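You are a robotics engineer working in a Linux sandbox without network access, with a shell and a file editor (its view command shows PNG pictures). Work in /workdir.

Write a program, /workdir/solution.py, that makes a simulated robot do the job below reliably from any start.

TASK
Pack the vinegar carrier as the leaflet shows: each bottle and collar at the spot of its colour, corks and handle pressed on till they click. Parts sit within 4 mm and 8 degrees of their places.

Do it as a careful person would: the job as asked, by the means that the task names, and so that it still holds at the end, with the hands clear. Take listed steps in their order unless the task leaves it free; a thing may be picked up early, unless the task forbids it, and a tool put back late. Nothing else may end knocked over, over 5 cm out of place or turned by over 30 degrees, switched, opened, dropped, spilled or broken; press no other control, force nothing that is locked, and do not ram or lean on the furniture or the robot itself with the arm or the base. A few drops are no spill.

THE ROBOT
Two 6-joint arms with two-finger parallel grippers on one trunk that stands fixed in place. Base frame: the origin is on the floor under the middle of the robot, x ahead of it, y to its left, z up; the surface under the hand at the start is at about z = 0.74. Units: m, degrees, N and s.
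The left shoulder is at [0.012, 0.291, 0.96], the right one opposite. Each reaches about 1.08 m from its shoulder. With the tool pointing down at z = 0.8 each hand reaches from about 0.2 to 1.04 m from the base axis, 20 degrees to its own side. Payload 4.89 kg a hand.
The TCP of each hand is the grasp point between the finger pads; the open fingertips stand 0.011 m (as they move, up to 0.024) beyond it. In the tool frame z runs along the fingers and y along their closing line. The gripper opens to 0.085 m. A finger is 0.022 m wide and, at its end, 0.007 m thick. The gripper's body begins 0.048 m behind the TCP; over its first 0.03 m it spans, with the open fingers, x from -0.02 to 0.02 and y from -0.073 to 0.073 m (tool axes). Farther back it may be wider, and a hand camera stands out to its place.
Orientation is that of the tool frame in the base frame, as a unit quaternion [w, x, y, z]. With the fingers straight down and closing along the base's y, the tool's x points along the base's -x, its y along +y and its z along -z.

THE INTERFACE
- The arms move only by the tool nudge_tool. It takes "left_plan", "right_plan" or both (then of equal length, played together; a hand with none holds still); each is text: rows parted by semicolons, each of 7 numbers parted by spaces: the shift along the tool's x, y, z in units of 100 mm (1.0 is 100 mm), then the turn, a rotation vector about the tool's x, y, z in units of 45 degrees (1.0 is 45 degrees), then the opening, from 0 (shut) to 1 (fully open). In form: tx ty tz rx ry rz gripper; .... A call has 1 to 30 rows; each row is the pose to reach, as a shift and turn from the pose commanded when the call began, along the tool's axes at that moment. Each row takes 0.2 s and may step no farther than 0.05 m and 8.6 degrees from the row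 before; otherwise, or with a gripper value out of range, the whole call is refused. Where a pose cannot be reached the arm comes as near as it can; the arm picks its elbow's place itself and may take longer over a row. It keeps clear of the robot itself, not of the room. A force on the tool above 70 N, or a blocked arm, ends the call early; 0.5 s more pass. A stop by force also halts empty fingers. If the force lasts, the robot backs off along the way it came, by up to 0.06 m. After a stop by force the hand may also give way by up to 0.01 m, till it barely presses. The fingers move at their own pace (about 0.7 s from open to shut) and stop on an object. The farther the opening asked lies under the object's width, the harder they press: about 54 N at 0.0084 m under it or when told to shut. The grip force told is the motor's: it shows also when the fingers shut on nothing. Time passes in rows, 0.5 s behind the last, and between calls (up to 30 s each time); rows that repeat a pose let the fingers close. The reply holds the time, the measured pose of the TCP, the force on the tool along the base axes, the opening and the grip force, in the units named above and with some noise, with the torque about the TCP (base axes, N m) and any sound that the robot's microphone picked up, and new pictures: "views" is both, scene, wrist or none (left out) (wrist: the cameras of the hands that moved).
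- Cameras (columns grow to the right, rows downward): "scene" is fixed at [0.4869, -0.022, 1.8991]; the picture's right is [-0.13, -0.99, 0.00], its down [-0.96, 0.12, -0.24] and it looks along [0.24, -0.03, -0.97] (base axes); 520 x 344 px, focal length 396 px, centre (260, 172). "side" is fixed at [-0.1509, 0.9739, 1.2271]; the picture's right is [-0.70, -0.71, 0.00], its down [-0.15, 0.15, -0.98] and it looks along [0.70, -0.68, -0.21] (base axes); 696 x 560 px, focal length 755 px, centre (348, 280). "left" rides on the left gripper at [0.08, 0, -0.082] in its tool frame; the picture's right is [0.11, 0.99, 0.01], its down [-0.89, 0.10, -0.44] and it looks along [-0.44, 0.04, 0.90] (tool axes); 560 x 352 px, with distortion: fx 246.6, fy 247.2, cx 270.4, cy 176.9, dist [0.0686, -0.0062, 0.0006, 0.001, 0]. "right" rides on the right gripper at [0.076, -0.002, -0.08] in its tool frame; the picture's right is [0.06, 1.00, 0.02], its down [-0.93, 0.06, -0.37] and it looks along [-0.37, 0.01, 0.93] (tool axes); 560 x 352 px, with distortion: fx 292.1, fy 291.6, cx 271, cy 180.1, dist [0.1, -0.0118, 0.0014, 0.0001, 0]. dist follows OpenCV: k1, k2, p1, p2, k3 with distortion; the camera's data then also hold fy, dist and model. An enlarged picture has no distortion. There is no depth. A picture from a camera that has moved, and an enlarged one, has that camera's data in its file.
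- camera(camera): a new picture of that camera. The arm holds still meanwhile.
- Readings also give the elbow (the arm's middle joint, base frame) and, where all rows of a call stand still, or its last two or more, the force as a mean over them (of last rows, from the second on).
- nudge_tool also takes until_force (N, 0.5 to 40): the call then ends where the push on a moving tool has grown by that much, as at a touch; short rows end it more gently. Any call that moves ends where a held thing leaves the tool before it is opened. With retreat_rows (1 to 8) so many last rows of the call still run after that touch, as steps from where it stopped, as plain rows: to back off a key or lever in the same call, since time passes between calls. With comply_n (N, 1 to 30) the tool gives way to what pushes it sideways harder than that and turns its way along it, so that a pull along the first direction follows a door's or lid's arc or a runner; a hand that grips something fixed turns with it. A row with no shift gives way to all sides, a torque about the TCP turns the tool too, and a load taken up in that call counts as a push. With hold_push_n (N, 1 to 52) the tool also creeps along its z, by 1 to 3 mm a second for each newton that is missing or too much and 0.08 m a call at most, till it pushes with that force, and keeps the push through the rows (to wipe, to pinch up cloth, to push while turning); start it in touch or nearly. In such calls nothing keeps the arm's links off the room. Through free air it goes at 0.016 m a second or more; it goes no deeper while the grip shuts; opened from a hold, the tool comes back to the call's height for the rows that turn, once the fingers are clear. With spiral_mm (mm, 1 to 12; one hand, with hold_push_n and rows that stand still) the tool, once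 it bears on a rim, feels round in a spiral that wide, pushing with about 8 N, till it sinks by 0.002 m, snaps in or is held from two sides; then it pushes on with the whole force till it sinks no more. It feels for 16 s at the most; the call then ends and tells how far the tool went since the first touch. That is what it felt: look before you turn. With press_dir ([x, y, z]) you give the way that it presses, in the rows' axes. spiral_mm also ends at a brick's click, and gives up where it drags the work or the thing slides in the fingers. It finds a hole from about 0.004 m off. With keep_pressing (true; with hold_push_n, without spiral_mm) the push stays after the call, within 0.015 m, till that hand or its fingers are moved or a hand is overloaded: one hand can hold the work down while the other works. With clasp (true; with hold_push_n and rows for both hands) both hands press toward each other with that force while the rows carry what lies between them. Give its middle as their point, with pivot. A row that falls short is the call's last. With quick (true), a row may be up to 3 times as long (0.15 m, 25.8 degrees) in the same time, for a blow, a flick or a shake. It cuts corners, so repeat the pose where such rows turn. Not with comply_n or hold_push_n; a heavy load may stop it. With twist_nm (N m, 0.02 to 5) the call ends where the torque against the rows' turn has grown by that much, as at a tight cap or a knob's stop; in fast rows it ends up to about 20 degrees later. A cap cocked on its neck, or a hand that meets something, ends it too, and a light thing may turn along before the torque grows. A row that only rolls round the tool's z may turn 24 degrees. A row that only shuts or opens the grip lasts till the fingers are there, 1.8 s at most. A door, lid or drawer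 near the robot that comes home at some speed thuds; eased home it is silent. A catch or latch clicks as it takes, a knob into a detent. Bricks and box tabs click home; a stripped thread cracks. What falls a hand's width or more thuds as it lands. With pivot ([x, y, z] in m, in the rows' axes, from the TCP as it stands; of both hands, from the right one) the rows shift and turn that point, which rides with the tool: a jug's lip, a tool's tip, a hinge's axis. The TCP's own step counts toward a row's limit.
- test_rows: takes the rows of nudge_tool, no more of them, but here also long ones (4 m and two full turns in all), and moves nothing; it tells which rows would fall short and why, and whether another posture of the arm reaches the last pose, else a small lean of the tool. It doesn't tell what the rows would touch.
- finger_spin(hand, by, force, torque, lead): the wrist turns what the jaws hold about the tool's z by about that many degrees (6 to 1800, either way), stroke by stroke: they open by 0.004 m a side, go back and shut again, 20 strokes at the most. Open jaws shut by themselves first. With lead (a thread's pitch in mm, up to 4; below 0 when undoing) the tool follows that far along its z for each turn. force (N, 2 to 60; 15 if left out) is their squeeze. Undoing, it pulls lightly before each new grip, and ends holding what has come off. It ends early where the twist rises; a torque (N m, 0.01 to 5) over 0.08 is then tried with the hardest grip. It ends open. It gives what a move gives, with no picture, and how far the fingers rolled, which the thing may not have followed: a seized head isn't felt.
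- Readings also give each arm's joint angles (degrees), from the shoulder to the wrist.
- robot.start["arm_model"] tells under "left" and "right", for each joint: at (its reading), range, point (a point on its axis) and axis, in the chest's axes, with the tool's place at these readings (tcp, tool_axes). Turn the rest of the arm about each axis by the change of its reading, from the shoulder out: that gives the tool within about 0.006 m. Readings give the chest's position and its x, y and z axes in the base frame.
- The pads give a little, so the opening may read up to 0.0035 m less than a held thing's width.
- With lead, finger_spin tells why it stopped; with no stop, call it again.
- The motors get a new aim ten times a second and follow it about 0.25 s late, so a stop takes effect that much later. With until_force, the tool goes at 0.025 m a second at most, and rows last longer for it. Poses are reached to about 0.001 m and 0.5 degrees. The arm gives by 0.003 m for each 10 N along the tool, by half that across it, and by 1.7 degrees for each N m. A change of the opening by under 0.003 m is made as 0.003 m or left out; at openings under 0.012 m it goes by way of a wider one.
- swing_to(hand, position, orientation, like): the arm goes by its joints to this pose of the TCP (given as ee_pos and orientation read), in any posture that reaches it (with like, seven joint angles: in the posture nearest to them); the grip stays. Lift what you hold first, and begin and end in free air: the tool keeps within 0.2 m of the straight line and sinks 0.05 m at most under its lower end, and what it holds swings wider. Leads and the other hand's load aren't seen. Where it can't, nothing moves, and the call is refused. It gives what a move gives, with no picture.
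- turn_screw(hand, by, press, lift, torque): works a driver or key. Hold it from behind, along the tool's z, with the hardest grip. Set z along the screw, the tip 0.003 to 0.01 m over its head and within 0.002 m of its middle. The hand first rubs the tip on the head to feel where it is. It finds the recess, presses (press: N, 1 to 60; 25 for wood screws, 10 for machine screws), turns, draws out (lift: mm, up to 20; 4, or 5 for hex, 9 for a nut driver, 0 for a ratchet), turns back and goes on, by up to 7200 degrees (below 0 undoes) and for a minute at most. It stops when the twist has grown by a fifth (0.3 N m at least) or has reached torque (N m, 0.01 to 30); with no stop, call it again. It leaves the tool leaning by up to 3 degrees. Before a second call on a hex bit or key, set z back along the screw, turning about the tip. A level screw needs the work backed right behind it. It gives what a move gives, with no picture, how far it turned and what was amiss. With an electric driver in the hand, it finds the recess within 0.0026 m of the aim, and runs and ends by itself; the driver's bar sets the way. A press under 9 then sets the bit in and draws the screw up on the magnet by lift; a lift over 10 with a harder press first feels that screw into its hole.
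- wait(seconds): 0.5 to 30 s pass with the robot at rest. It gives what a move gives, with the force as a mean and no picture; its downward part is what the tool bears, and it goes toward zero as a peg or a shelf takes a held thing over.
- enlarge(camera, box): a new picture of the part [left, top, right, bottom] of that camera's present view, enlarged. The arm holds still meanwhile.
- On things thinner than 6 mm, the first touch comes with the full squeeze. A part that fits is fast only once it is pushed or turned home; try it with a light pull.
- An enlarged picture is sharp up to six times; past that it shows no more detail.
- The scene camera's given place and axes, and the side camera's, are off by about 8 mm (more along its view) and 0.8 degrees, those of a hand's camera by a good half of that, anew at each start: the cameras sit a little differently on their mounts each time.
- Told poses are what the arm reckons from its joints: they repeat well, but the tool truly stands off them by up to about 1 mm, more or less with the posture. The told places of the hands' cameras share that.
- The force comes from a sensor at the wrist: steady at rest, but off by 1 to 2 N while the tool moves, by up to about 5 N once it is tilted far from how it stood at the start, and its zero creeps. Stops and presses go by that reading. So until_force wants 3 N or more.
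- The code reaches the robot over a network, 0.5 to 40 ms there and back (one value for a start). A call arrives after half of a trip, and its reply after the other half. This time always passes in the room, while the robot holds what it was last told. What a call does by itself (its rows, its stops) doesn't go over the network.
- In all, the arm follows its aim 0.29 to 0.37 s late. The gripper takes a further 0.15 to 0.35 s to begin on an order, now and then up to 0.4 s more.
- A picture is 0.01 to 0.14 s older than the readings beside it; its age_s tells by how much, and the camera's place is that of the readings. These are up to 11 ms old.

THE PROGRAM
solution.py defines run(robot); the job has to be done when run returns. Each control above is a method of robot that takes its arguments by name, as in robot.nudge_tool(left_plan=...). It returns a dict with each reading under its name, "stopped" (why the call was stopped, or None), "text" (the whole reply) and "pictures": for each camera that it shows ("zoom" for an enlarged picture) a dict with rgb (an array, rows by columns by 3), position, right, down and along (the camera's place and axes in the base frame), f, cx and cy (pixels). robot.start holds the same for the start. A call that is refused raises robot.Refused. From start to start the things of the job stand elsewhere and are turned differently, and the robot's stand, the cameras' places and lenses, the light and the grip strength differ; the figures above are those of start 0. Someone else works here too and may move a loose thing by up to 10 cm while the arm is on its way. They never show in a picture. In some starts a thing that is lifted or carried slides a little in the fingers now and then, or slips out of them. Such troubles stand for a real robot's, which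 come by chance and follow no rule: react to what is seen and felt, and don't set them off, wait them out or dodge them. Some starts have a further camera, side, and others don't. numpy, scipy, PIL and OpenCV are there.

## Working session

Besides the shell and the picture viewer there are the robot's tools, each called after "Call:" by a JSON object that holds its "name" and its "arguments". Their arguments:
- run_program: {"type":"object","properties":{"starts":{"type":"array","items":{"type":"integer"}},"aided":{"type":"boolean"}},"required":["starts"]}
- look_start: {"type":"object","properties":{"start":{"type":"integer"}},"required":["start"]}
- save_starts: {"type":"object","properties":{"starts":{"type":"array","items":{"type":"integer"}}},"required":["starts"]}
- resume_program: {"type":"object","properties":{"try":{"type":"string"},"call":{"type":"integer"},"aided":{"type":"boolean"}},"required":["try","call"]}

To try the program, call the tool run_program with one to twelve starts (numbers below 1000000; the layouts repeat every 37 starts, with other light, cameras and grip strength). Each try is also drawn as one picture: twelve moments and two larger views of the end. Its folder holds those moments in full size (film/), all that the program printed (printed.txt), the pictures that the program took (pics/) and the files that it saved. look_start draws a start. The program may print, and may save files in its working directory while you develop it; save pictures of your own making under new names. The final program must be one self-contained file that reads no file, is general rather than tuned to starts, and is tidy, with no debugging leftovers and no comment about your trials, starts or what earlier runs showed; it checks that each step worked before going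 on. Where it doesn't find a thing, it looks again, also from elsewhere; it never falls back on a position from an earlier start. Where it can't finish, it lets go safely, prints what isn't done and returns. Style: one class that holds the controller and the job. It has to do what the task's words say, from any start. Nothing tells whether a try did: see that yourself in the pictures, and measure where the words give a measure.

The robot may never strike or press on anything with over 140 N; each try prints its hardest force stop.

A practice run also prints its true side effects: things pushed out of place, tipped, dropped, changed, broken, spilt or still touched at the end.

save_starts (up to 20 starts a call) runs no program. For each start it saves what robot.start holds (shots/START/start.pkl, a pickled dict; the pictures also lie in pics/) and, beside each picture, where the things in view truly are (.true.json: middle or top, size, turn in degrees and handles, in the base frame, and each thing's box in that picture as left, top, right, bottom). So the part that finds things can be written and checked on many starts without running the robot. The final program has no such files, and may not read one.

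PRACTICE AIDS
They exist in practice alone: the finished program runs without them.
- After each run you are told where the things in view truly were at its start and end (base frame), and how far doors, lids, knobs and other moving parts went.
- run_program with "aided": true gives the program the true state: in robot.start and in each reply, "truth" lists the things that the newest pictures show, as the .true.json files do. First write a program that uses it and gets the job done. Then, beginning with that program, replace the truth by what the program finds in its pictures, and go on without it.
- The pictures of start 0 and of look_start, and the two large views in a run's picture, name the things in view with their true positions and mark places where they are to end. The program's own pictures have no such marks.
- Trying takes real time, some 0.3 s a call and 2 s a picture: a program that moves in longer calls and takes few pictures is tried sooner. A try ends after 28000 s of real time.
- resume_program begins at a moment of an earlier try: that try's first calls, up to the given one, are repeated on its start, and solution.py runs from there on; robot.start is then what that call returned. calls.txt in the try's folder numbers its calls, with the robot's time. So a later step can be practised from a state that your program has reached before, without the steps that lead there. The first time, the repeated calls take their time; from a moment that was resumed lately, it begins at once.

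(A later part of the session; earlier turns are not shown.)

View /workdir/v/a.png

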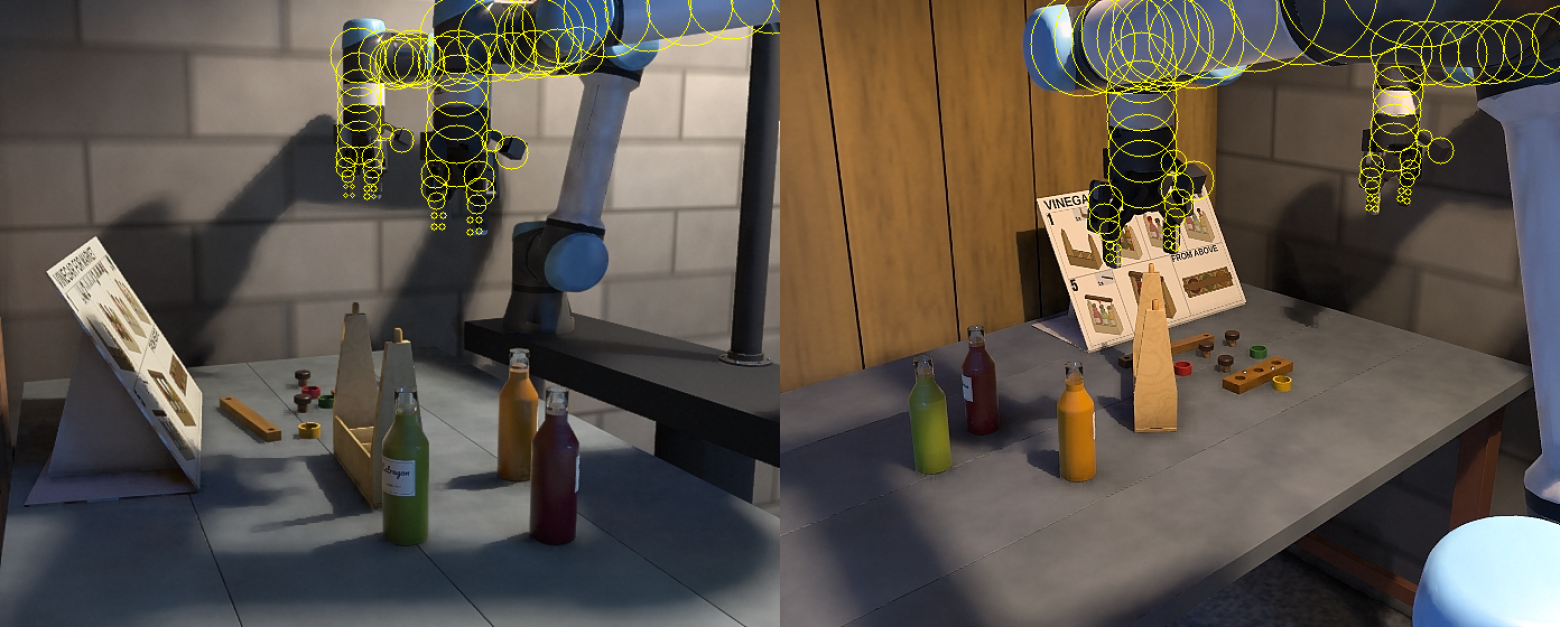

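Call:
{"name": "run_program", "arguments": {"starts": [0,4,16], "aided": true}}

```text
start 0: the program ran to its end; ended at 427 s after 264 calls; force stops 0; side effects: none; picture: runs/009_start0/film.png
truly, at the start (base frame, m): bottle carrier middle [0.762, 0.083, 0.854], turned 50.0 degrees; raspberry vinegar bottle middle [1.021, 0.445, 0.829], turned -74.0 degrees; red neck collar middle [0.805, -0.19, 0.748], turned -112.0 degrees; tarragon vinegar bottle middle [0.851, 0.377, 0.829], turned 68.0 degrees; green neck collar middle [0.853, -0.049, 0.748], turned 139.0 degrees; honey vinegar bottle middle [1.052, 0.337, 0.829], turned -119.0 degrees; yellow neck collar middle [0.695, -0.288, 0.748], turned -61.0 degrees; cork stopper middle [0.739, -0.052, 0.754], turned 53.0 degrees; cork stopper middle [0.811, -0.369, 0.754], turned 8.0 degrees; cork stopper middle [0.647, -0.024, 0.754], turned 75.0 degrees; oak handle middle [0.912, -0.123, 0.748], turned 78.0 degrees
truly, at the end (base frame, m): bottle carrier middle [0.627, 0.098, 0.854], turned 50.0 degrees; raspberry vinegar bottle middle [0.499, 0.101, 0.829], turned -86.0 degrees; red neck collar middle [0.805, -0.19, 0.748], turned -112.0 degrees; tarragon vinegar bottle middle [0.627, 0.098, 0.837], turned 119.0 degrees; green neck collar middle [0.853, -0.049, 0.748], turned 139.0 degrees; honey vinegar bottle middle [0.67, 0.148, 0.837], turned -68.0 degrees; yellow neck collar middle [0.695, -0.288, 0.748], turned -61.0 degrees; cork stopper middle [0.739, -0.052, 0.754], turned 53.0 degrees; cork stopper middle [0.811, -0.369, 0.754], turned 8.0 degrees; cork stopper middle [0.647, -0.024, 0.754], turned 75.0 degrees; oak handle middle [0.912, -0.123, 0.748], turned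 78.0 degrees
bring carrier
Trying again: the red bottle stopped 8 mm over its place
Trying again: the carrier is not where it was
Trying again: the carrier is not to be seen
Trying again: the carrier is not to be seen
Trying again: the carrier is not to be seen
Trying again: the carrier is not to be seen
Stopping: a step keeps failing
Not done: red bottle, red collar, green collar, yellow collar, cork, cork, cork, handle.
calls 264 clock 427.0 cpu 41

start 4: the program ran to its end; ended at 145 s after 83 calls; force stops 0; side effects: none; picture: runs/009_start4/film.png
truly, at the start (base frame, m): bottle carrier middle [0.696, 0.085, 0.851], turned -74.0 degrees; raspberry vinegar bottle middle [0.804, 0.423, 0.827], turned 34.0 degrees; red neck collar middle [0.691, -0.23, 0.751], turned 141.0 degrees; tarragon vinegar bottle middle [0.784, 0.283, 0.827], turned -24.0 degrees; green neck collar middle [0.851, 0.045, 0.751], turned -60.0 degrees; honey vinegar bottle middle [0.631, 0.436, 0.827], turned 46.0 degrees; yellow neck collar middle [0.807, -0.278, 0.751], turned -145.0 degrees; cork stopper middle [0.783, -0.176, 0.757], turned 78.0 degrees; cork stopper middle [0.924, 0.171, 0.757], turned -24.0 degrees; cork stopper middle [0.613, 0.061, 0.757], turned 139.0 degrees; oak handle middle [0.885, -0.119, 0.751], turned -78.0 degrees
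truly, at the end (base frame, m): bottle carrier middle [0.696, 0.085, 0.851], turned -74.0 degrees; raspberry vinegar bottle middle [0.804, 0.423, 0.827], turned 34.0 degrees; red neck collar middle [0.691, -0.23, 0.751], turned 141.0 degrees; tarragon vinegar bottle middle [0.784, 0.283, 0.827], turned -24.0 degrees; green neck collar middle [0.851, 0.045, 0.751], turned -60.0 degrees; honey vinegar bottle middle [0.631, 0.436, 0.827], turned 46.0 degrees; yellow neck collar middle [0.807, -0.278, 0.751], turned -145.0 degrees; cork stopper middle [0.783, -0.176, 0.757], turned 78.0 degrees; cork stopper middle [0.924, 0.171, 0.757], turned -24.0 degrees; cork stopper middle [0.613, 0.061, 0.757], turned 139.0 degrees; oak handle middle [0.885, -0.119, 0.751], turned -78.0 degrees
Trying again: the carrier is not where it was seen
Trying again: the carrier is not where it was seen
Trying again: the carrier is not where it was seen
Trying again: the carrier is not where it was seen
Trying again: the carrier is not where it was seen
Trying again: the carrier is not where it was seen
Stopping: a step keeps failing
Not done: red bottle, green bottle, yellow bottle, red collar, green collar, yellow collar, cork, cork, cork, handle.
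calls 83 clock 145.3 cpu 11

start 16: the program ran to its end; ended at 122 s after 70 calls; force stops 0; side effects: none; picture: runs/009_start16/film.png
truly, at the start (base frame, m): bottle carrier middle [0.619, 0.056, 0.842], turned -81.0 degrees; raspberry vinegar bottle middle [0.739, 0.29, 0.818], turned -40.0 degrees; red neck collar middle [0.674, -0.229, 0.744], turned -79.0 degrees; tarragon vinegar bottle middle [0.637, 0.487, 0.818], turned 94.0 degrees; green neck collar middle [0.696, -0.17, 0.744], turned 117.0 degrees; honey vinegar bottle middle [0.563, 0.341, 0.818], turned -33.0 degrees; yellow neck collar middle [0.742, 0.038, 0.744], turned 14.0 degrees; cork stopper middle [0.512, 0.03, 0.75], turned 161.0 degrees; cork stopper middle [0.784, 0.076, 0.75], turned 9.0 degrees; cork stopper middle [0.855, -0.135, 0.75], turned 164.0 degrees; oak handle middle [0.77, -0.131, 0.744], turned -102.0 degrees
truly, at the end (base frame, m): bottle carrier middle [0.619, 0.056, 0.842], turned -81.0 degrees; raspberry vinegar bottle middle [0.739, 0.29, 0.818], turned -40.0 degrees; red neck collar middle [0.674, -0.229, 0.744], turned -79.0 degrees; tarragon vinegar bottle middle [0.637, 0.487, 0.818], turned 94.0 degrees; green neck collar middle [0.696, -0.17, 0.744], turned 117.0 degrees; honey vinegar bottle middle [0.563, 0.341, 0.818], turned -33.0 degrees; yellow neck collar middle [0.742, 0.038, 0.744], turned 14.0 degrees; cork stopper middle [0.512, 0.03, 0.75], turned 161.0 degrees; cork stopper middle [0.784, 0.076, 0.75], turned 9.0 degrees; cork stopper middle [0.855, -0.135, 0.75], turned 164.0 degrees; oak handle middle [0.77, -0.131, 0.744], turned -102.0 degrees
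Trying again: the carrier is not where it was seen
Trying again: the carrier is not where it was seen
Trying again: the carrier is not where it was seen
Trying again: the carrier is not where it was seen
Trying again: the carrier is not where it was seen
Trying again: the carrier is not where it was seen
Stopping: a step keeps failing
Not done: red bottle, green bottle, yellow bottle, red collar, green collar, yellow collar, cork, cork, cork, handle.
calls 70 clock 121.6 cpu 10
```

```bash
cd /workdir && grep -E "measure left|calib" runs/009_start4/log.txt runs/009_start16/log.txt | awk 'NR%6==1' | cut -c1-200; grep -v "measure scene" runs/009_start0/log.txt | head -135 | cut -c1-170 | tr -s ' '; ls runs/009_start0 | grep carrier | tr '\n' ' '
```

```text
runs/009_start4/log.txt: 22  22.6 measure left carrier True sup 0.77 sh 1.00 [689.4  85.3 743.9] d [-3.3 -5.1] err [-6.6  0.3 -1.1] tilt 0 yaw -0.3
runs/009_start4/log.txt: 73 122.6 calib right sup 0.35 scale 0.9687 [0. 0. 0.] [0. 0. 0.] table 0.7439 [0. 0. 0.] [ 3.6 -4.9  3.9] 1 ('yellow', 'green', 'red') err [ 0.7 -7.1 -0.1] tilt 0 yaw -1.2
runs/009_start16/log.txt: 42  60.3 measure left carrier False sup 0.42 sh 1.00 [617.6  54.5 736.9] d [3.5 0.5] err [-1.4 -1.5  4.8] tilt 0 yaw -0.5
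runs/009_start16/log.txt: 69 118.0 measure left carrier False sup 0.42 sh 1.00 [617.6  54.4 737.1] d [3.5 0.4] err [-1.4 -1.6  5. ] tilt 0 yaw -0.5
 1 3.1 move l 12 [ 319.5 499.2 1119.4] off [-0.5 -0.8 -0.6] [-0.2 -0.2 -0. ] F [0.1, 0.1, 0.4] op 85.3/85.0 g 0 
 2 5.2 move r 7 [ 319.5 -419.8 1120. ] off [-0.5 0.2 0. ] [-0. -0.3 0. ] F [0.0, 0.1, 0.3] op 85.3/85.0 g 0 
 16 14.2 move l 12 [ 500.1 99.6 1039.4] off [ 0.1 -0.4 -0.6] [ 0.1 -0.1 0.1] F [-0.1, 0.3, 0.5] op 0.0/0.0 g 44 
 17 16.3 move l 7 [500. 100.1 793.6] off [0. 0.1 0.1] [0.2 0. 0.1] F [-0.2, 0.3, 1.0] op 0.0/0.0 g 43 
 18 19.6 move l 24 [499.6 100.2 764.1] off [-0.4 0.2 30.6] [0.2 0. 0.1] F [-0.1, 0.1, 1.1] op 0.0/0.0 g 44 {'until_force': 4} stopped in row 14 (left hand): touch 
 19 21.6 move l 7 [ 499.2 100.8 1039.8] off [-0.7 0.7 -0.2] [ 0. -0.1 0.1] F [-0.1, 0.0, -0.1] op 0.0/0.0 g 43 
 20 23.7 move l 7 [ 760.5 74.1 1040.2] off [-0. 0.1 -0.4] [0.2 0.3 0. ] F [-0.2, -0.1, -0.3] op 85.3/85.0 g 0 
 21 23.7 measure left carrier True sup 0.94 sh 1.00 [761.3 84.6 740.6] d [ 0.8 10.5] err [-0.7 1.6 0.7] tilt 0 yaw 0.4
 22 27.1 move l 13 [ 795. 31.3 1060.1] off [ 0.2 0.4 -0.5] [-0. 0.1 -0.1] F [0.0, 0.4, 0.4] op 85.3/85.0 g 0 
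 24 30.1 move l 12 [ 700.1 135.4 1040. ] off [ 0.4 -0.1 -0.6] [-0.2 -0.2 -0. ] F [-0.2, -0.2, 0.2] op 85.3/85.0 g 0 
 26 33.2 move l 12 [ 727.6 138.3 1100.2] off [-0.2 0.1 -0.4] [ 0.2 -0.2 -0.1] F [-0.5, -0.2, 0.1] op 85.3/85.0 g 0 
 28 36.1 move l 11 [ 822.9 33.6 1040.2] off [-0.1 0. -0.4] [0.1 0.2 0. ] F [0.0, 0.4, 0.5] op 85.3/85.0 g 0 
 29 36.1 calib left sup 0.90 scale 1.0301 [-0.5 0.9 2.4] [-0.1 -0.1 0.1] table 0.7406 [0. 0. 0.] [1.9 9. 0.6] -1 ('red', 'green', 'yellow') err [0.4 0. 0.4] tilt 0 
 30 40.6 move l 18 [ 320.7 499.4 1119.2] off [ 0.7 -0.6 -0.8] [-0.3 -0.1 -0. ] F [-0.3, 0.1, -0.2] op 85.3/85.0 g 0 
 32 44.9 move l 16 [ 762.6 83.1 1089.8] off [ 0.2 0.1 -0.8] [ 0.1 -0. -0. ] F [-0.2, 0.1, 0.3] op 85.3/85.0 g 0 
 34 44.9 measure left green collar True sup 0.99 sh 1.00 [852.9 -49. 740.6] d [-1.8 0.5] err [-0.1 0. 0.8] tilt 0
 34 44.9 == bring carrier
 35 47.3 move l 3 [ 698.6 6.4 1040.4] off [-0.3 -0.1 -0.2] [0. 0.1 0.1] F [0.2, 0.1, 0.1] op 28.8/28.4 g 0 
 36 47.3 measure left carrier True sup 0.94 sh 1.00 [762.5 82.9 740.6] d [ 0.1 -0.2] err [ 0.5 -0.1 0.4] tilt 0 yaw 0.3
 38 48.4 move l 1 [ 698.6 6.4 1040.4] off [-0.3 -0. -0.2] [0. 0.1 0.1] F [0.0, 0.6, 0.2] op 28.8/28.4 g 0 
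 39 49.3 move l 1 [ 698.8 6.1 1016.6] off [-0.1 -0.3 -0.1] [0. 0.1 0.1] F [0.2, 0.1, 0.6] op 28.8/28.4 g 0 
 40 49.3 measure left carrier True sup 0.95 sh 0.95 [762.2 82.6 740.6] d [-0.2 -0.3] err [ 0.2 -0.4 0.4] tilt 0 yaw 0.3
 41 50.2 move l 1 [699.1 6.3 997.9] off [0.4 0.2 0.2] [0. 0.1 0.1] F [-0.4, -0.3, 0.1] op 28.8/28.4 g 0 
 42 53.9 move l 15 [698.9 6.2 938.9] off [ 0.1 0. -0.3] [0. 0.1 0.1] F [-0.2, 0.1, 0.4] op 28.8/28.4 g 0 {'until_force': 6} 
 43 55.8 move l 3 [698.9 6.3 939. ] off [ 0.1 0.1 -0.1] [0. 0.1 0.1] F [-0.5, -0.3, 0.8] op 12.5/0.0 g 54 
 44 58.1 move l 8 [564.2 22. 983.6] off [ 0.3 0.7 -0.4] [-0.2 0.2 -0.1] F [-0.3, -0.1, -1.0] op 12.5/0.0 g 53 
 45 59.0 move l 1 [564. 21.4 973.6] off [ 0.1 0.1 -0.4] [ 0.1 -0.3 -0. ] F [-0.1, 0.0, -0.8] op 12.5/0.0 g 54 
 46 61.7 move l 10 [563.8 21.5 939.2] off [-0.1 0.2 4.2] [ 0.1 -0.1 -0. ] F [-0.4, 0.4, 1.4] op 12.5/0.0 g 54 {'until_force': 4} stopped in row 10 (left hand): tou
 47 63.4 move l 3 [563.8 21.5 939.2] off [-0.1 0.1 0. ] [ 0.1 -0.1 -0. ] F [-0.6, 0.0, 0.8] op 28.4/28.4 g 0 
 48 64.6 move l 3 [ 563.5 21.6 1040.9] off [-0.4 0.2 0.3] [ 0. -0.2 -0. ] F [-0.1, 0.2, -0.1] op 28.4/28.4 g 0 
 49 64.6 measure left carrier True sup 0.94 sh 1.00 [627. 97.9 740.6] d [-0.2 0.4] err [ 0. -1.1 0.4] tilt 0 yaw 0.2
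 50 68.2 move l 14 [ 321.7 501. 1118.7] off [ 1.7 1. -1.3] [-0.3 0. -0.1] F [0.0, 0.2, -0.1] op 28.4/28.4 g 0 
 51 71.3 move r 9 [ 500. -119.8 1039.7] off [ 0. 0.2 -0.9] [-0.3 0.2 -0.1] F [-0.5, -0.6, 0.1] op 0.0/0.0 g 43 
 52 73.4 move r 7 [ 499.1 -119.9 793.6] off [-0.9 0.1 -0.5] [-0. 0. -0.1] F [-0.3, -0.2, 0.9] op 0.0/0.0 g 43 
 53 76.7 move r 24 [ 499.9 -120. 764.5] off [ 0.1 -0. 30.4] [-0. -0.1 -0.1] F [0.1, -0.4, 1.0] op 0.0/0.0 g 43 {'until_force': 4} stopped in row 14 (right hand): 
 54 78.8 move r 7 [ 499.4 -120.3 1040.7] off [-0.4 -0.3 0.1] [ 0.1 -0.1 -0.1] F [0.0, -0.2, -0.1] op 0.0/0.0 g 43 
 55 80.8 move r 7 [ 626.4 98.4 1040.4] off [-0.6 0.5 -0.2] [-0.1 0.1 0. ] F [-0.1, -0.2, 0.1] op 85.3/85.0 g 0 
 56 80.8 measure right carrier True sup 0.74 sh 0.95 [629.8 99.5 740.6] d [2.8 1.6] err [2.8 0.5 0.4] tilt 0 yaw -0.0
 57 86.0 move r 22 [ 663.1 45.9 1060.4] off [ 0.2 0.3 -0.2] [ 0.2 -0.1 -0.1] F [0.3, -0.5, 0.0] op 85.3/85.0 g 0 
 59 88.9 move r 11 [ 568.5 151.7 1040.3] off [-0.1 0.7 -0.3] [ 0.2 -0.1 0.1] F [0.1, -0.4, 0.7] op 85.3/85.0 g 0 
 61 92.0 move r 12 [ 596.8 152.8 1100.5] off [ 0.1 -0.6 -0.1] [-0.1 -0. 0.1] F [0.0, -0.4, 0.3] op 85.3/85.0 g 0 
 63 95.0 move r 12 [ 691. 48.3 1040.4] off [-0. 0.3 -0.2] [-0.2 0.2 0.2] F [-0.3, -0.1, 0.4] op 85.3/85.0 g 0 
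 64 95.0 calib right sup 0.88 scale 1.0313 [2.5 0. 0.8] [ 0.2 -0.1 -0.3] table 0.7406 [ 0. 0. -0.4] [1.9 9. 0.6] -1 ('red', 'green', 'yellow') err [-0.1 0.2 0.6] 
 64 95.0 == pack green bottle
 65 99.6 move r 18 [ 319.9 -419.7 1120. ] off [-0.1 0.3 0. ] [ 0. 0. -0.2] F [0.0, 0.1, 0.6] op 85.3/85.0 g 0 
 66 103.1 move l 14 [ 849.5 374.7 1037.5] off [ 0.4 -0.8 -3.1] [-0.1 0.3 -0.1] F [-0.4, 0.2, 0.8] op 42.4/41.8 g 0 
 67 103.1 measure left green bottle True sup 0.72 sh 1.00 [851.2 376.5 740.6] d [2.2 0.9] err [ 0.2 -0.5 0.3] tilt 0
 69 104.1 move l 1 [ 851.5 376. 1038.9] off [ 0.3 -0.5 -1.7] [-0.1 0.1 -0.1] F [0.1, -0.3, 0.1] op 42.4/41.8 g 0 
 70 105.2 move l 2 [851.9 376. 965.7] off [ 0.7 -0.5 -0.8] [-0.1 0.1 -0.1] F [-0.4, -0.1, 0.5] op 42.4/41.8 g 0 
 71 105.2 measure left green bottle True sup 0.83 sh 1.00 [851.1 377.2 740.6] d [-0.2 0.7] err [0.1 0.2 0.3] tilt 0
 72 106.1 move l 1 [851.8 377. 946.8] off [ 0.7 -0.2 -0.7] [-0.2 0.1 -0.1] F [0.1, 0.2, 0.3] op 42.4/41.8 g 0 
 73 108.5 move l 9 [851.9 376.8 912.9] off [ 0.6 -0.3 -0.7] [-0.1 0.1 -0.1] F [-0.1, 0.3, 1.2] op 42.4/41.8 g 0 {'until_force': 6} 
 74 110.4 move l 3 [851.9 376.9 912.9] off [ 0.5 -0.1 -0.6] [-0.2 0.1 -0.1] F [0.1, 0.4, 1.1] op 25.6/0.0 g 54 
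 75 115.5 move l 22 [568. 148.8 955.9] off [ 0. -0.7 -2. ] [ 0.1 -0.1 -0. ] F [0.0, 0.5, -2.5] op 25.6/0.0 g 54 
 76 116.4 move l 1 [567.9 149. 986.5] off [-0.1 -0.5 -1.3] [ 0.1 -0.1 -0.1] F [-0.3, 0.2, -2.9] op 25.6/0.0 g 54 
 77 116.4 grip green bottle sup 0.89 sh 0.95 [-0.2 0.3 84.3] d [-0.9 0. 0.7] [-0.1 -0.3 -0. ] err [ 1.1 0.1 -0.8] tilt 0
 78 116.4 measure left carrier True sup 0.76 sh 0.66 [627.6 98.6 740.6] d [ 0.7 -0.7] err [ 0.6 -0.4 0.6] tilt 0 yaw 0.3
 79 119.0 move l 9 [627.6 99.1 983.3] off [-0.1 0. -1.2] [-0.1 -0. 0.3] F [0.0, 0.5, -2.3] op 25.6/0.0 g 54 
 80 124.2 move l 22 [628.3 99.3 921. ] off [0.6 0.2 2.2] [-0. -0. 0.3] F [-0.1, -0.2, -2.0] op 25.6/0.0 g 54 {'until_force': 5} stopped in row 22 (left hand): touc
 81 125.9 move l 3 [628.3 99.4 921.1] off [0.5 0.3 0.1] [-0. -0. 0.2] F [0.2, -0.4, 0.8] op 42.0/41.8 g 0 
 82 127.1 move l 3 [ 628. 99.5 1041.1] off [0.1 0.3 0.5] [-0. -0. 0.1] F [-0.2, 0.1, 0.3] op 42.0/41.8 g 0 
 83 127.1 measure left green bottle True sup 0.91 sh 0.98 [627.4 98. 748.9] d [-0.2 -0.6] err [ 0.4 -0. 0.5] tilt 0
 83 127.1 == pack yellow bottle
 84 130.3 move l 12 [1040.2 333.7 1041.5] off [ 0.1 -1.5 0.9] [ 0.1 0.1 -0.3] F [0.6, -2.6, 1.5] op 42.0/41.8 g 0 
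 85 130.3 measure left yellow bottle True sup 0.82 sh 0.94 [1054. 336.8 740.6] d [4.3 1.7] err [ 2. -0.2 0.3] tilt 0
 87 131.3 move l 1 [1042. 336.1 1041.4] off [ 0.5 -0.7 0.8] [ 0.1 0.1 -0.2] F [0.9, -2.8, 1.9] op 42.0/41.8 g 0 
 88 132.4 move l 2 [1041.8 336. 969.3] off [ 0.3 -0.8 0.6] [ 0.1 0.1 -0.2] F [0.9, -2.4, 2.0] op 42.0/41.8 g 0 
 89 132.4 measure left yellow bottle True sup 0.82 sh 0.96 [1052.3 336.4 740.6] d [-1.7 -0.4] err [ 0.3 -0.6 0.3] tilt 0
 90 133.3 move l 1 [1040.2 336.3 950. ] off [ 0.4 -0.1 0.3] [ 0.1 0.1 -0.2] F [0.8, -2.4, 1.6] op 42.0/41.8 g 0 
 91 135.7 move l 9 [1040.2 336.2 916.3] off [ 0.3 -0.2 0.4] [ 0. 0. -0.2] F [0.9, -2.3, 2.2] op 42.0/41.8 g 0 {'until_force': 6} 
 92 137.6 move l 3 [1040.1 336.2 916.3] off [ 0.1 -0.2 0.3] [-0.1 0. -0. ] F [0.7, -2.1, 1.8] op 25.6/0.0 g 54 
 93 143.1 move l 24 [718.6 86. 960.3] off [ 0.3 -0.8 -1. ] [ 0.4 -0.2 0.1] F [-1.7, -3.9, 0.0] op 25.6/0.0 g 54 
 94 144.0 move l 1 [718.7 86.3 989.7] off [ 0.4 -0.5 -1.5] [-0.1 -0. 0.1] F [-1.9, -3.6, -0.1] op 25.6/0.0 g 53 
 95 144.0 grip yellow bottle sup 0.78 sh 1.00 [35. 0.1 80.8] d [-0.7 0. 0.5] [-0.2 -0.4 0. ] err [ 1. 0.2 -0.4] tilt 0
 96 144.0 measure left carrier True sup 0.88 sh 0.38 [628.2 99.9 740.6] d [0.6 1.3] err [1.2 0.9 0.6] tilt 0 yaw 0.2
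 97 146.6 move l 9 [661.1 138.9 986.8] off [ 0.1 -0.7 -0.6] [ 0.4 -0.1 0.2] F [-1.9, -4.0, -0.3] op 25.6/0.0 g 54 
 98 151.9 move l 22 [661.8 138.7 924.2] off [ 0.8 -0.8 2.5] [ 0.3 -0.1 0.2] F [-1.9, -3.5, 1.0] op 25.6/0.0 g 54 {'until_force': 5} stopped in row 22 (left hand): to
 99 153.5 move l 3 [661.8 138.7 924.2] off [ 0.6 -0.6 0. ] [ 0.2 -0.1 0.1] F [-1.6, -3.7, 3.4] op 42.4/41.8 g 0 
100 154.8 move l 3 [ 661.3 139.2 1040.3] off [-0.1 0.1 -0.3] [ 0.1 -0.2 0.1] F [-1.8, -3.6, 2.8] op 42.4/41.8 g 0 
101 154.8 measure left yellow bottle True sup 0.93 sh 0.85 [670.5 149.4 748.9] d [1.3 0.4] err [1.5 1.4 0.5] tilt 0
101 154.8 == pack red bottle
102 158.0 move l 12 [1013.7 441.6 1038.6] off [ 0.1 -0.5 -2. ] [-0.2 0.2 0. ] F [0.3, -2.3, 1.9] op 42.4/41.8 g 0 
103 158.0 measure left red bottle True sup 0.76 sh 0.98 [1022. 445.4 740.6] d [-0.9 0.8] err [1. 0.4 0.3] tilt 0
105 159.1 move l 1 [1013.3 442.7 1039.9] off [ 0.5 -0.2 -0.7] [-0.3 0.1 -0. ] F [-0.2, -2.4, 1.8] op 42.4/41.8 g 0 
106 160.3 move l 2 [1013.8 443. 968. ] off [ 1. 0.1 -0.9] [-0.2 0.1 0. ] F [0.1, -2.1, 1.9] op 42.4/41.8 g 0 
107 160.3 measure left red bottle True sup 0.74 sh 1.00 [1021.7 444.5 740.6] d [-0.3 -0.8] err [ 0.7 -0.5 0.3] tilt 0
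108 161.2 move l 1 [1012.2 441.8 949.6] off [-0.3 -0.2 -0.3] [-0.2 0.1 0. ] F [0.5, -1.8, 1.9] op 42.4/41.8 g 0 
109 163.6 move l 9 [1012.9 441.8 916.2] off [ 0.5 -0.2 0.1] [-0.1 0.1 0. ] F [-0.1, -2.3, 1.8] op 42.4/41.8 g 0 {'until_force': 6} 
110 165.5 move l 3 [1012.9 441.9 916.3] off [ 0.3 -0. 0.2] [-0.1 0.1 0. ] F [-0.2, -1.9, 1.5] op 25.6/0.0 g 54 
111 172.0 move l 29 [641.9 -3.6 959.5] off [-0.8 -0.1 -1.8] [-0.2 0. -0.2] F [-0.8, -3.2, -0.8] op 25.6/0.0 g 54 
112 172.9 move l 1 [642.1 -2.9 989.4] off [-0.6 0.6 -1.8] [-0.2 0. -0.2] F [-1.3, -2.6, -1.2] op 25.6/0.0 g 53 
113 172.9 grip red bottle sup 0.82 sh 1.00 [26.5 0.3 83.9] d [-0.2 0.2 0.6] [-0.4 -0.5 -0. ] err [ 0.2 0.3 -0.1] tilt 0
114 172.9 measure left carrier True sup 0.75 sh 0.55 [627.9 98.9 740.6] d [-0.3 -1. ] err [ 0.9 -0.1 0.6] tilt 0 yaw 0.3
115 175.5 move l 9 [580.7 42.8 986.7] off [-0.4 -0.4 -1. ] [ 0.4 -0.1 0.2] F [-1.0, -2.6, -0.8] op 25.6/0.0 g 54 
116 180.2 move l 22 [581.6 43.9 933. ] off [ 0.6 0.8 10.9] [0.1 0.1 0.1] F [-1.3, -3.0, -1.3] op 25.6/0.0 g 54 {'until_force': 5} stopped in row 21 (left hand): touc
117 181.2 move l 2 [580.6 42.8 996.1] off [-0.4 -0.3 0.6] [ 0.1 -0. 0.1] F [-1.6, -3.1, -1.4] op 25.6/0.0 g 54 
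117 181.2 !! the red bottle stopped 8 mm over its place
118 182.5 move l 3 [580.7 42.9 996.3] off [-0.2 -0.1 0.7] [ 0.1 -0. 0.1] F [-1.6, -3.1, -1.5] op 25.6/0.0 g 53 
118 182.5 == pack red bottle
119 185.4 move l 11 [ 523.2 95. 1159.6] off [-0.3 0.2 -0.1] [ 0.3 -0.2 0. ] F [-1.2, -3.4, -0.9] op 25.6/0.0 g 54 
120 186.2 move l 1 [ 523.3 95.2 1159.6] off [-0.2 0.4 -0.1] [ 0.2 -0.2 0. ] F [-1.6, -3.4, -1.0] op 25.6/0.0 g 54 
121 186.2 grip red bottle sup 0.77 sh 0.95 [27. -0.5 84. ] d [ 0.4 -0.8 0.1] [0.3 0.2 0. ] err [ 1. 0.2 -0.1] tilt 0
122 186.2 measure left carrier False sup 0.85 sh 0.29 [627.7 98.2 740.6] d [-0.2 -0.7] err [0.7 0.2 0.6] tilt 0 yaw 0.3
123 186.2 !! the carrier is not where it was
124 188.2 move l 3 [ 523.4 95.2 1159.6] off [-0.1 0.3 -0.1] [ 0.2 -0.2 0. ] F [-1.4, -2.9, -0.6] op 25.6/0.0 g 54 
125 190.7 move l 9 [ 491.6 102.5 1160. ] off [-0.4 0.2 0.4] [-0.3 0. 0. ] F [0.6, -2.2, -1.9] op 25.6/0.0 g 54 
126 192.6 move l 6 [491.6 102.1 951.6] off [-0.4 -0.2 -0.5] [-0.2 -0.1 0.1] F [0.6, -1.8, -1.6] op 25.6/0.0 g 54 
127 195.4 move l 10 [492. 102.1 916.7] off [ 0.1 -0.1 3.6] [-0.3 -0.1 0. ] F [1.1, -1.9, -0.4] op 25.6/0.0 g 54 {'until_force': 4} stopped in row 10 (left hand): to
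128 197.1 move l 3 [491.9 102.1 916.7] off [-0. -0.1 0. ] [-0.2 -0. 0. ] F [0.7, -1.7, 1.5] op 42.0/41.8 g 0 
129 198.5 move l 4 [ 492. 101.9 1040.9] off [ 0.1 -0.3 0.3] [-0.1 -0. 0. ] F [0.7, -1.9, 1.0] op 42.0/41.8 g 0 
130 198.5 measure left red bottle True sup 0.85 sh 0.97 [499.8 100.7 740.6] d [-0.8 -0.4] err [ 0.8 -0.3 0.3] tilt 0
130 198.5 == pack red bottle
131 201.4 move l 11 [ 320.5 499.8 1120.1] off [ 0.5 -0.2 0.1] [-0.3 -0.2 -0.3] F [-0.1, -0.2, 0.4] op 42.0/41.8 g 0 
134 205.6 move l 13 [ 628.1 97.9 1089.4] off [ 0.2 -1. -1.2] [ 0.4 0.1 -0.1] F [-0.3, -0.5, 0.8] op 42.0/41.8 g 0 
136 209.9 move l 15 [ 628.6 98.6 1089.2] off [ 0.7 -0.3 -1.4] [ 0.2 0.3 -0.1] F [-0.4, -0.3, 0.9] op 42.0/41.8 g 0 
138 215.1 move l 20 [ 628.5 98.8 1089.7] off [ 0.5 -0.1 -0.8] [0. 0. 0.] F [-0.5, -0.2, 1.0] op 42.0/41.8 g 0 
139 217.8 move l 10 [ 628.3 99. 1090.1] off [ 0.4 0.1 -0.5] [ 0.1 -0.2 -0.1] F [-0.3, 0.1, 0.6] op 42.0/41.8 g 0 
141 217.8 measure left carrier False sup 0.42 sh 0.76 [494.7 -49.3 740.6] d [0.5 0.8] err [-132.3 -147.3 0.6] tilt 0 yaw -4.0
142 217.8 measure left carrier False sup 0.27 sh 0.82 [569.4 30.9 740.6] d [1.6 1.1] err [-57.6 -67.1 0.6] tilt 0 yaw -1.9
143 222.4 move l 16 [ 550.4 150.3 1090.2] off [ 0.4 0.3 -0.4] [-0.2 0.1 0. ] F [-0.2, -0.1, 0.5] op 42.0/41.8 g 0 
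145 225.2 move l 7 [ 800. 150.6 1090.4] off [ 0. 0.6 -0.2] [0. 0. 0.] F [-0.1, -0.2, 0.4] op 42.0/41.8 g 0 
147 229.5 move l 15 [ 319.6 498.8 1120.6] off [-0.4 -1.2 0.6] [ 0. -0.3 0.2] F [-0.5, -0.3, 0.9] op 42.0/41.8 g 0 
148 232.1 move r 10 [ 549.6 -99.1 1089.6] off [-0.4 0.9 -1. ] [-0.5 0.3 -0. ] F [0.0, -0.4, 0.9] op 85.3/85.0 g 0 
150 232.1 measure right carrier False sup 0.38 sh 0.49 [610.1 117.4 740.6] d [13.1 -0.4] err [-16.9 19.4 0.6] tilt 0 yaw 14.0
151 232.1 measure right carrier False sup 0.39 sh 0.49 [611.8 112.9 740.6] d [14.4 10.5] err [-15.2 14.9 0.6] tilt 0 yaw 11.7
152 235.0 move r 7 [ 799.3 -99.8 1090.2] off [-0.7 0.2 -0.4] [0.3 0.2 0.3] F [-0.1, -0.4, 0.1] op 85.3/85.0 g 0 
154 239.1 move r 15 [ 319.2 -418.9 1119.1] off [-0.8 1.1 -0.9] [-0.1 -0.1 -0. ] F [0.0, -0.4, 0.7] op 85.3/85.0 g 0 
155 241.2 move l 7 [ 550.3 399.3 1090.3] off [ 0.3 -0.7 -0.3] [0. 0.3 0.2] F [0.1, 0.0, 0.4] op 42.0/41.8 g 0 
157 243.8 move l 7 [ 800. 399.3 1089.8] off [ 0. -0.7 -0.8] [ 0. 0. -0.2] F [-0.8, -0.5, 0.5] op 42.0/41.8 g 0 
159 247.6 move l 13 [ 320. 499.7 1119.6] off [ 0. -0.3 -0.4] [ 0.3 -0.2 -0.3] F [-0.4, 0.1, 0.7] op 42.0/41.8 g 0 
160 249.6 move r 7 [ 550.8 -349.3 1090.3] off [ 0.8 0.7 -0.3] [-0.1 -0.1 -0.1] F [0.4, -0.4, 0.4] op 85.3/85.0 g 0 
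162 252.2 move r 7 [ 799.8 -349.3 1090.4] off [-0.2 0.7 -0.2] [0.1 0.3 0.1] F [0.1, -0.6, 0.2] op 85.3/85.0 g 0 
163 252.2 !! the carrier is not to be seen
163 252.2 == pack red bottle
164 256.2 move r 13 [ 320.3 -420.1 1119.1] off [ 0.3 -0.1 -0.9] [-0.1 -0.2 -0.1] F [-0.2, -0.8, 0.2] op 85.3/85.0 g 0 
m005_carrier.jpg m021_carrier.jpg m036_carrier.jpg m040_carrier.jpg m049_carrier.jpg m056_carrier.jpg m078_carrier.jpg m096_carrier.jpg m114_carrier.jpg m122_carrier.jpg m133_carrier.jpg m141_carrier.jpg m142_carrier.jpg m150_carrier.jpg m151_carrier.jpg m166_carrier.jpg m167_carrier.jpg m175_carrier.jpg m176_carrier.jpg m198_carrier.jpg m199_carrier.jpg m204_carrier.jpg m208_carrier.jpg m209_carrier.jpg m210_carrier.jpg m218_carrier.jpg m224_carrier.jpg m234_carrier.jpg m235_carrier.jpg m243_carrier.jpg m244_carrier.jpg 
```

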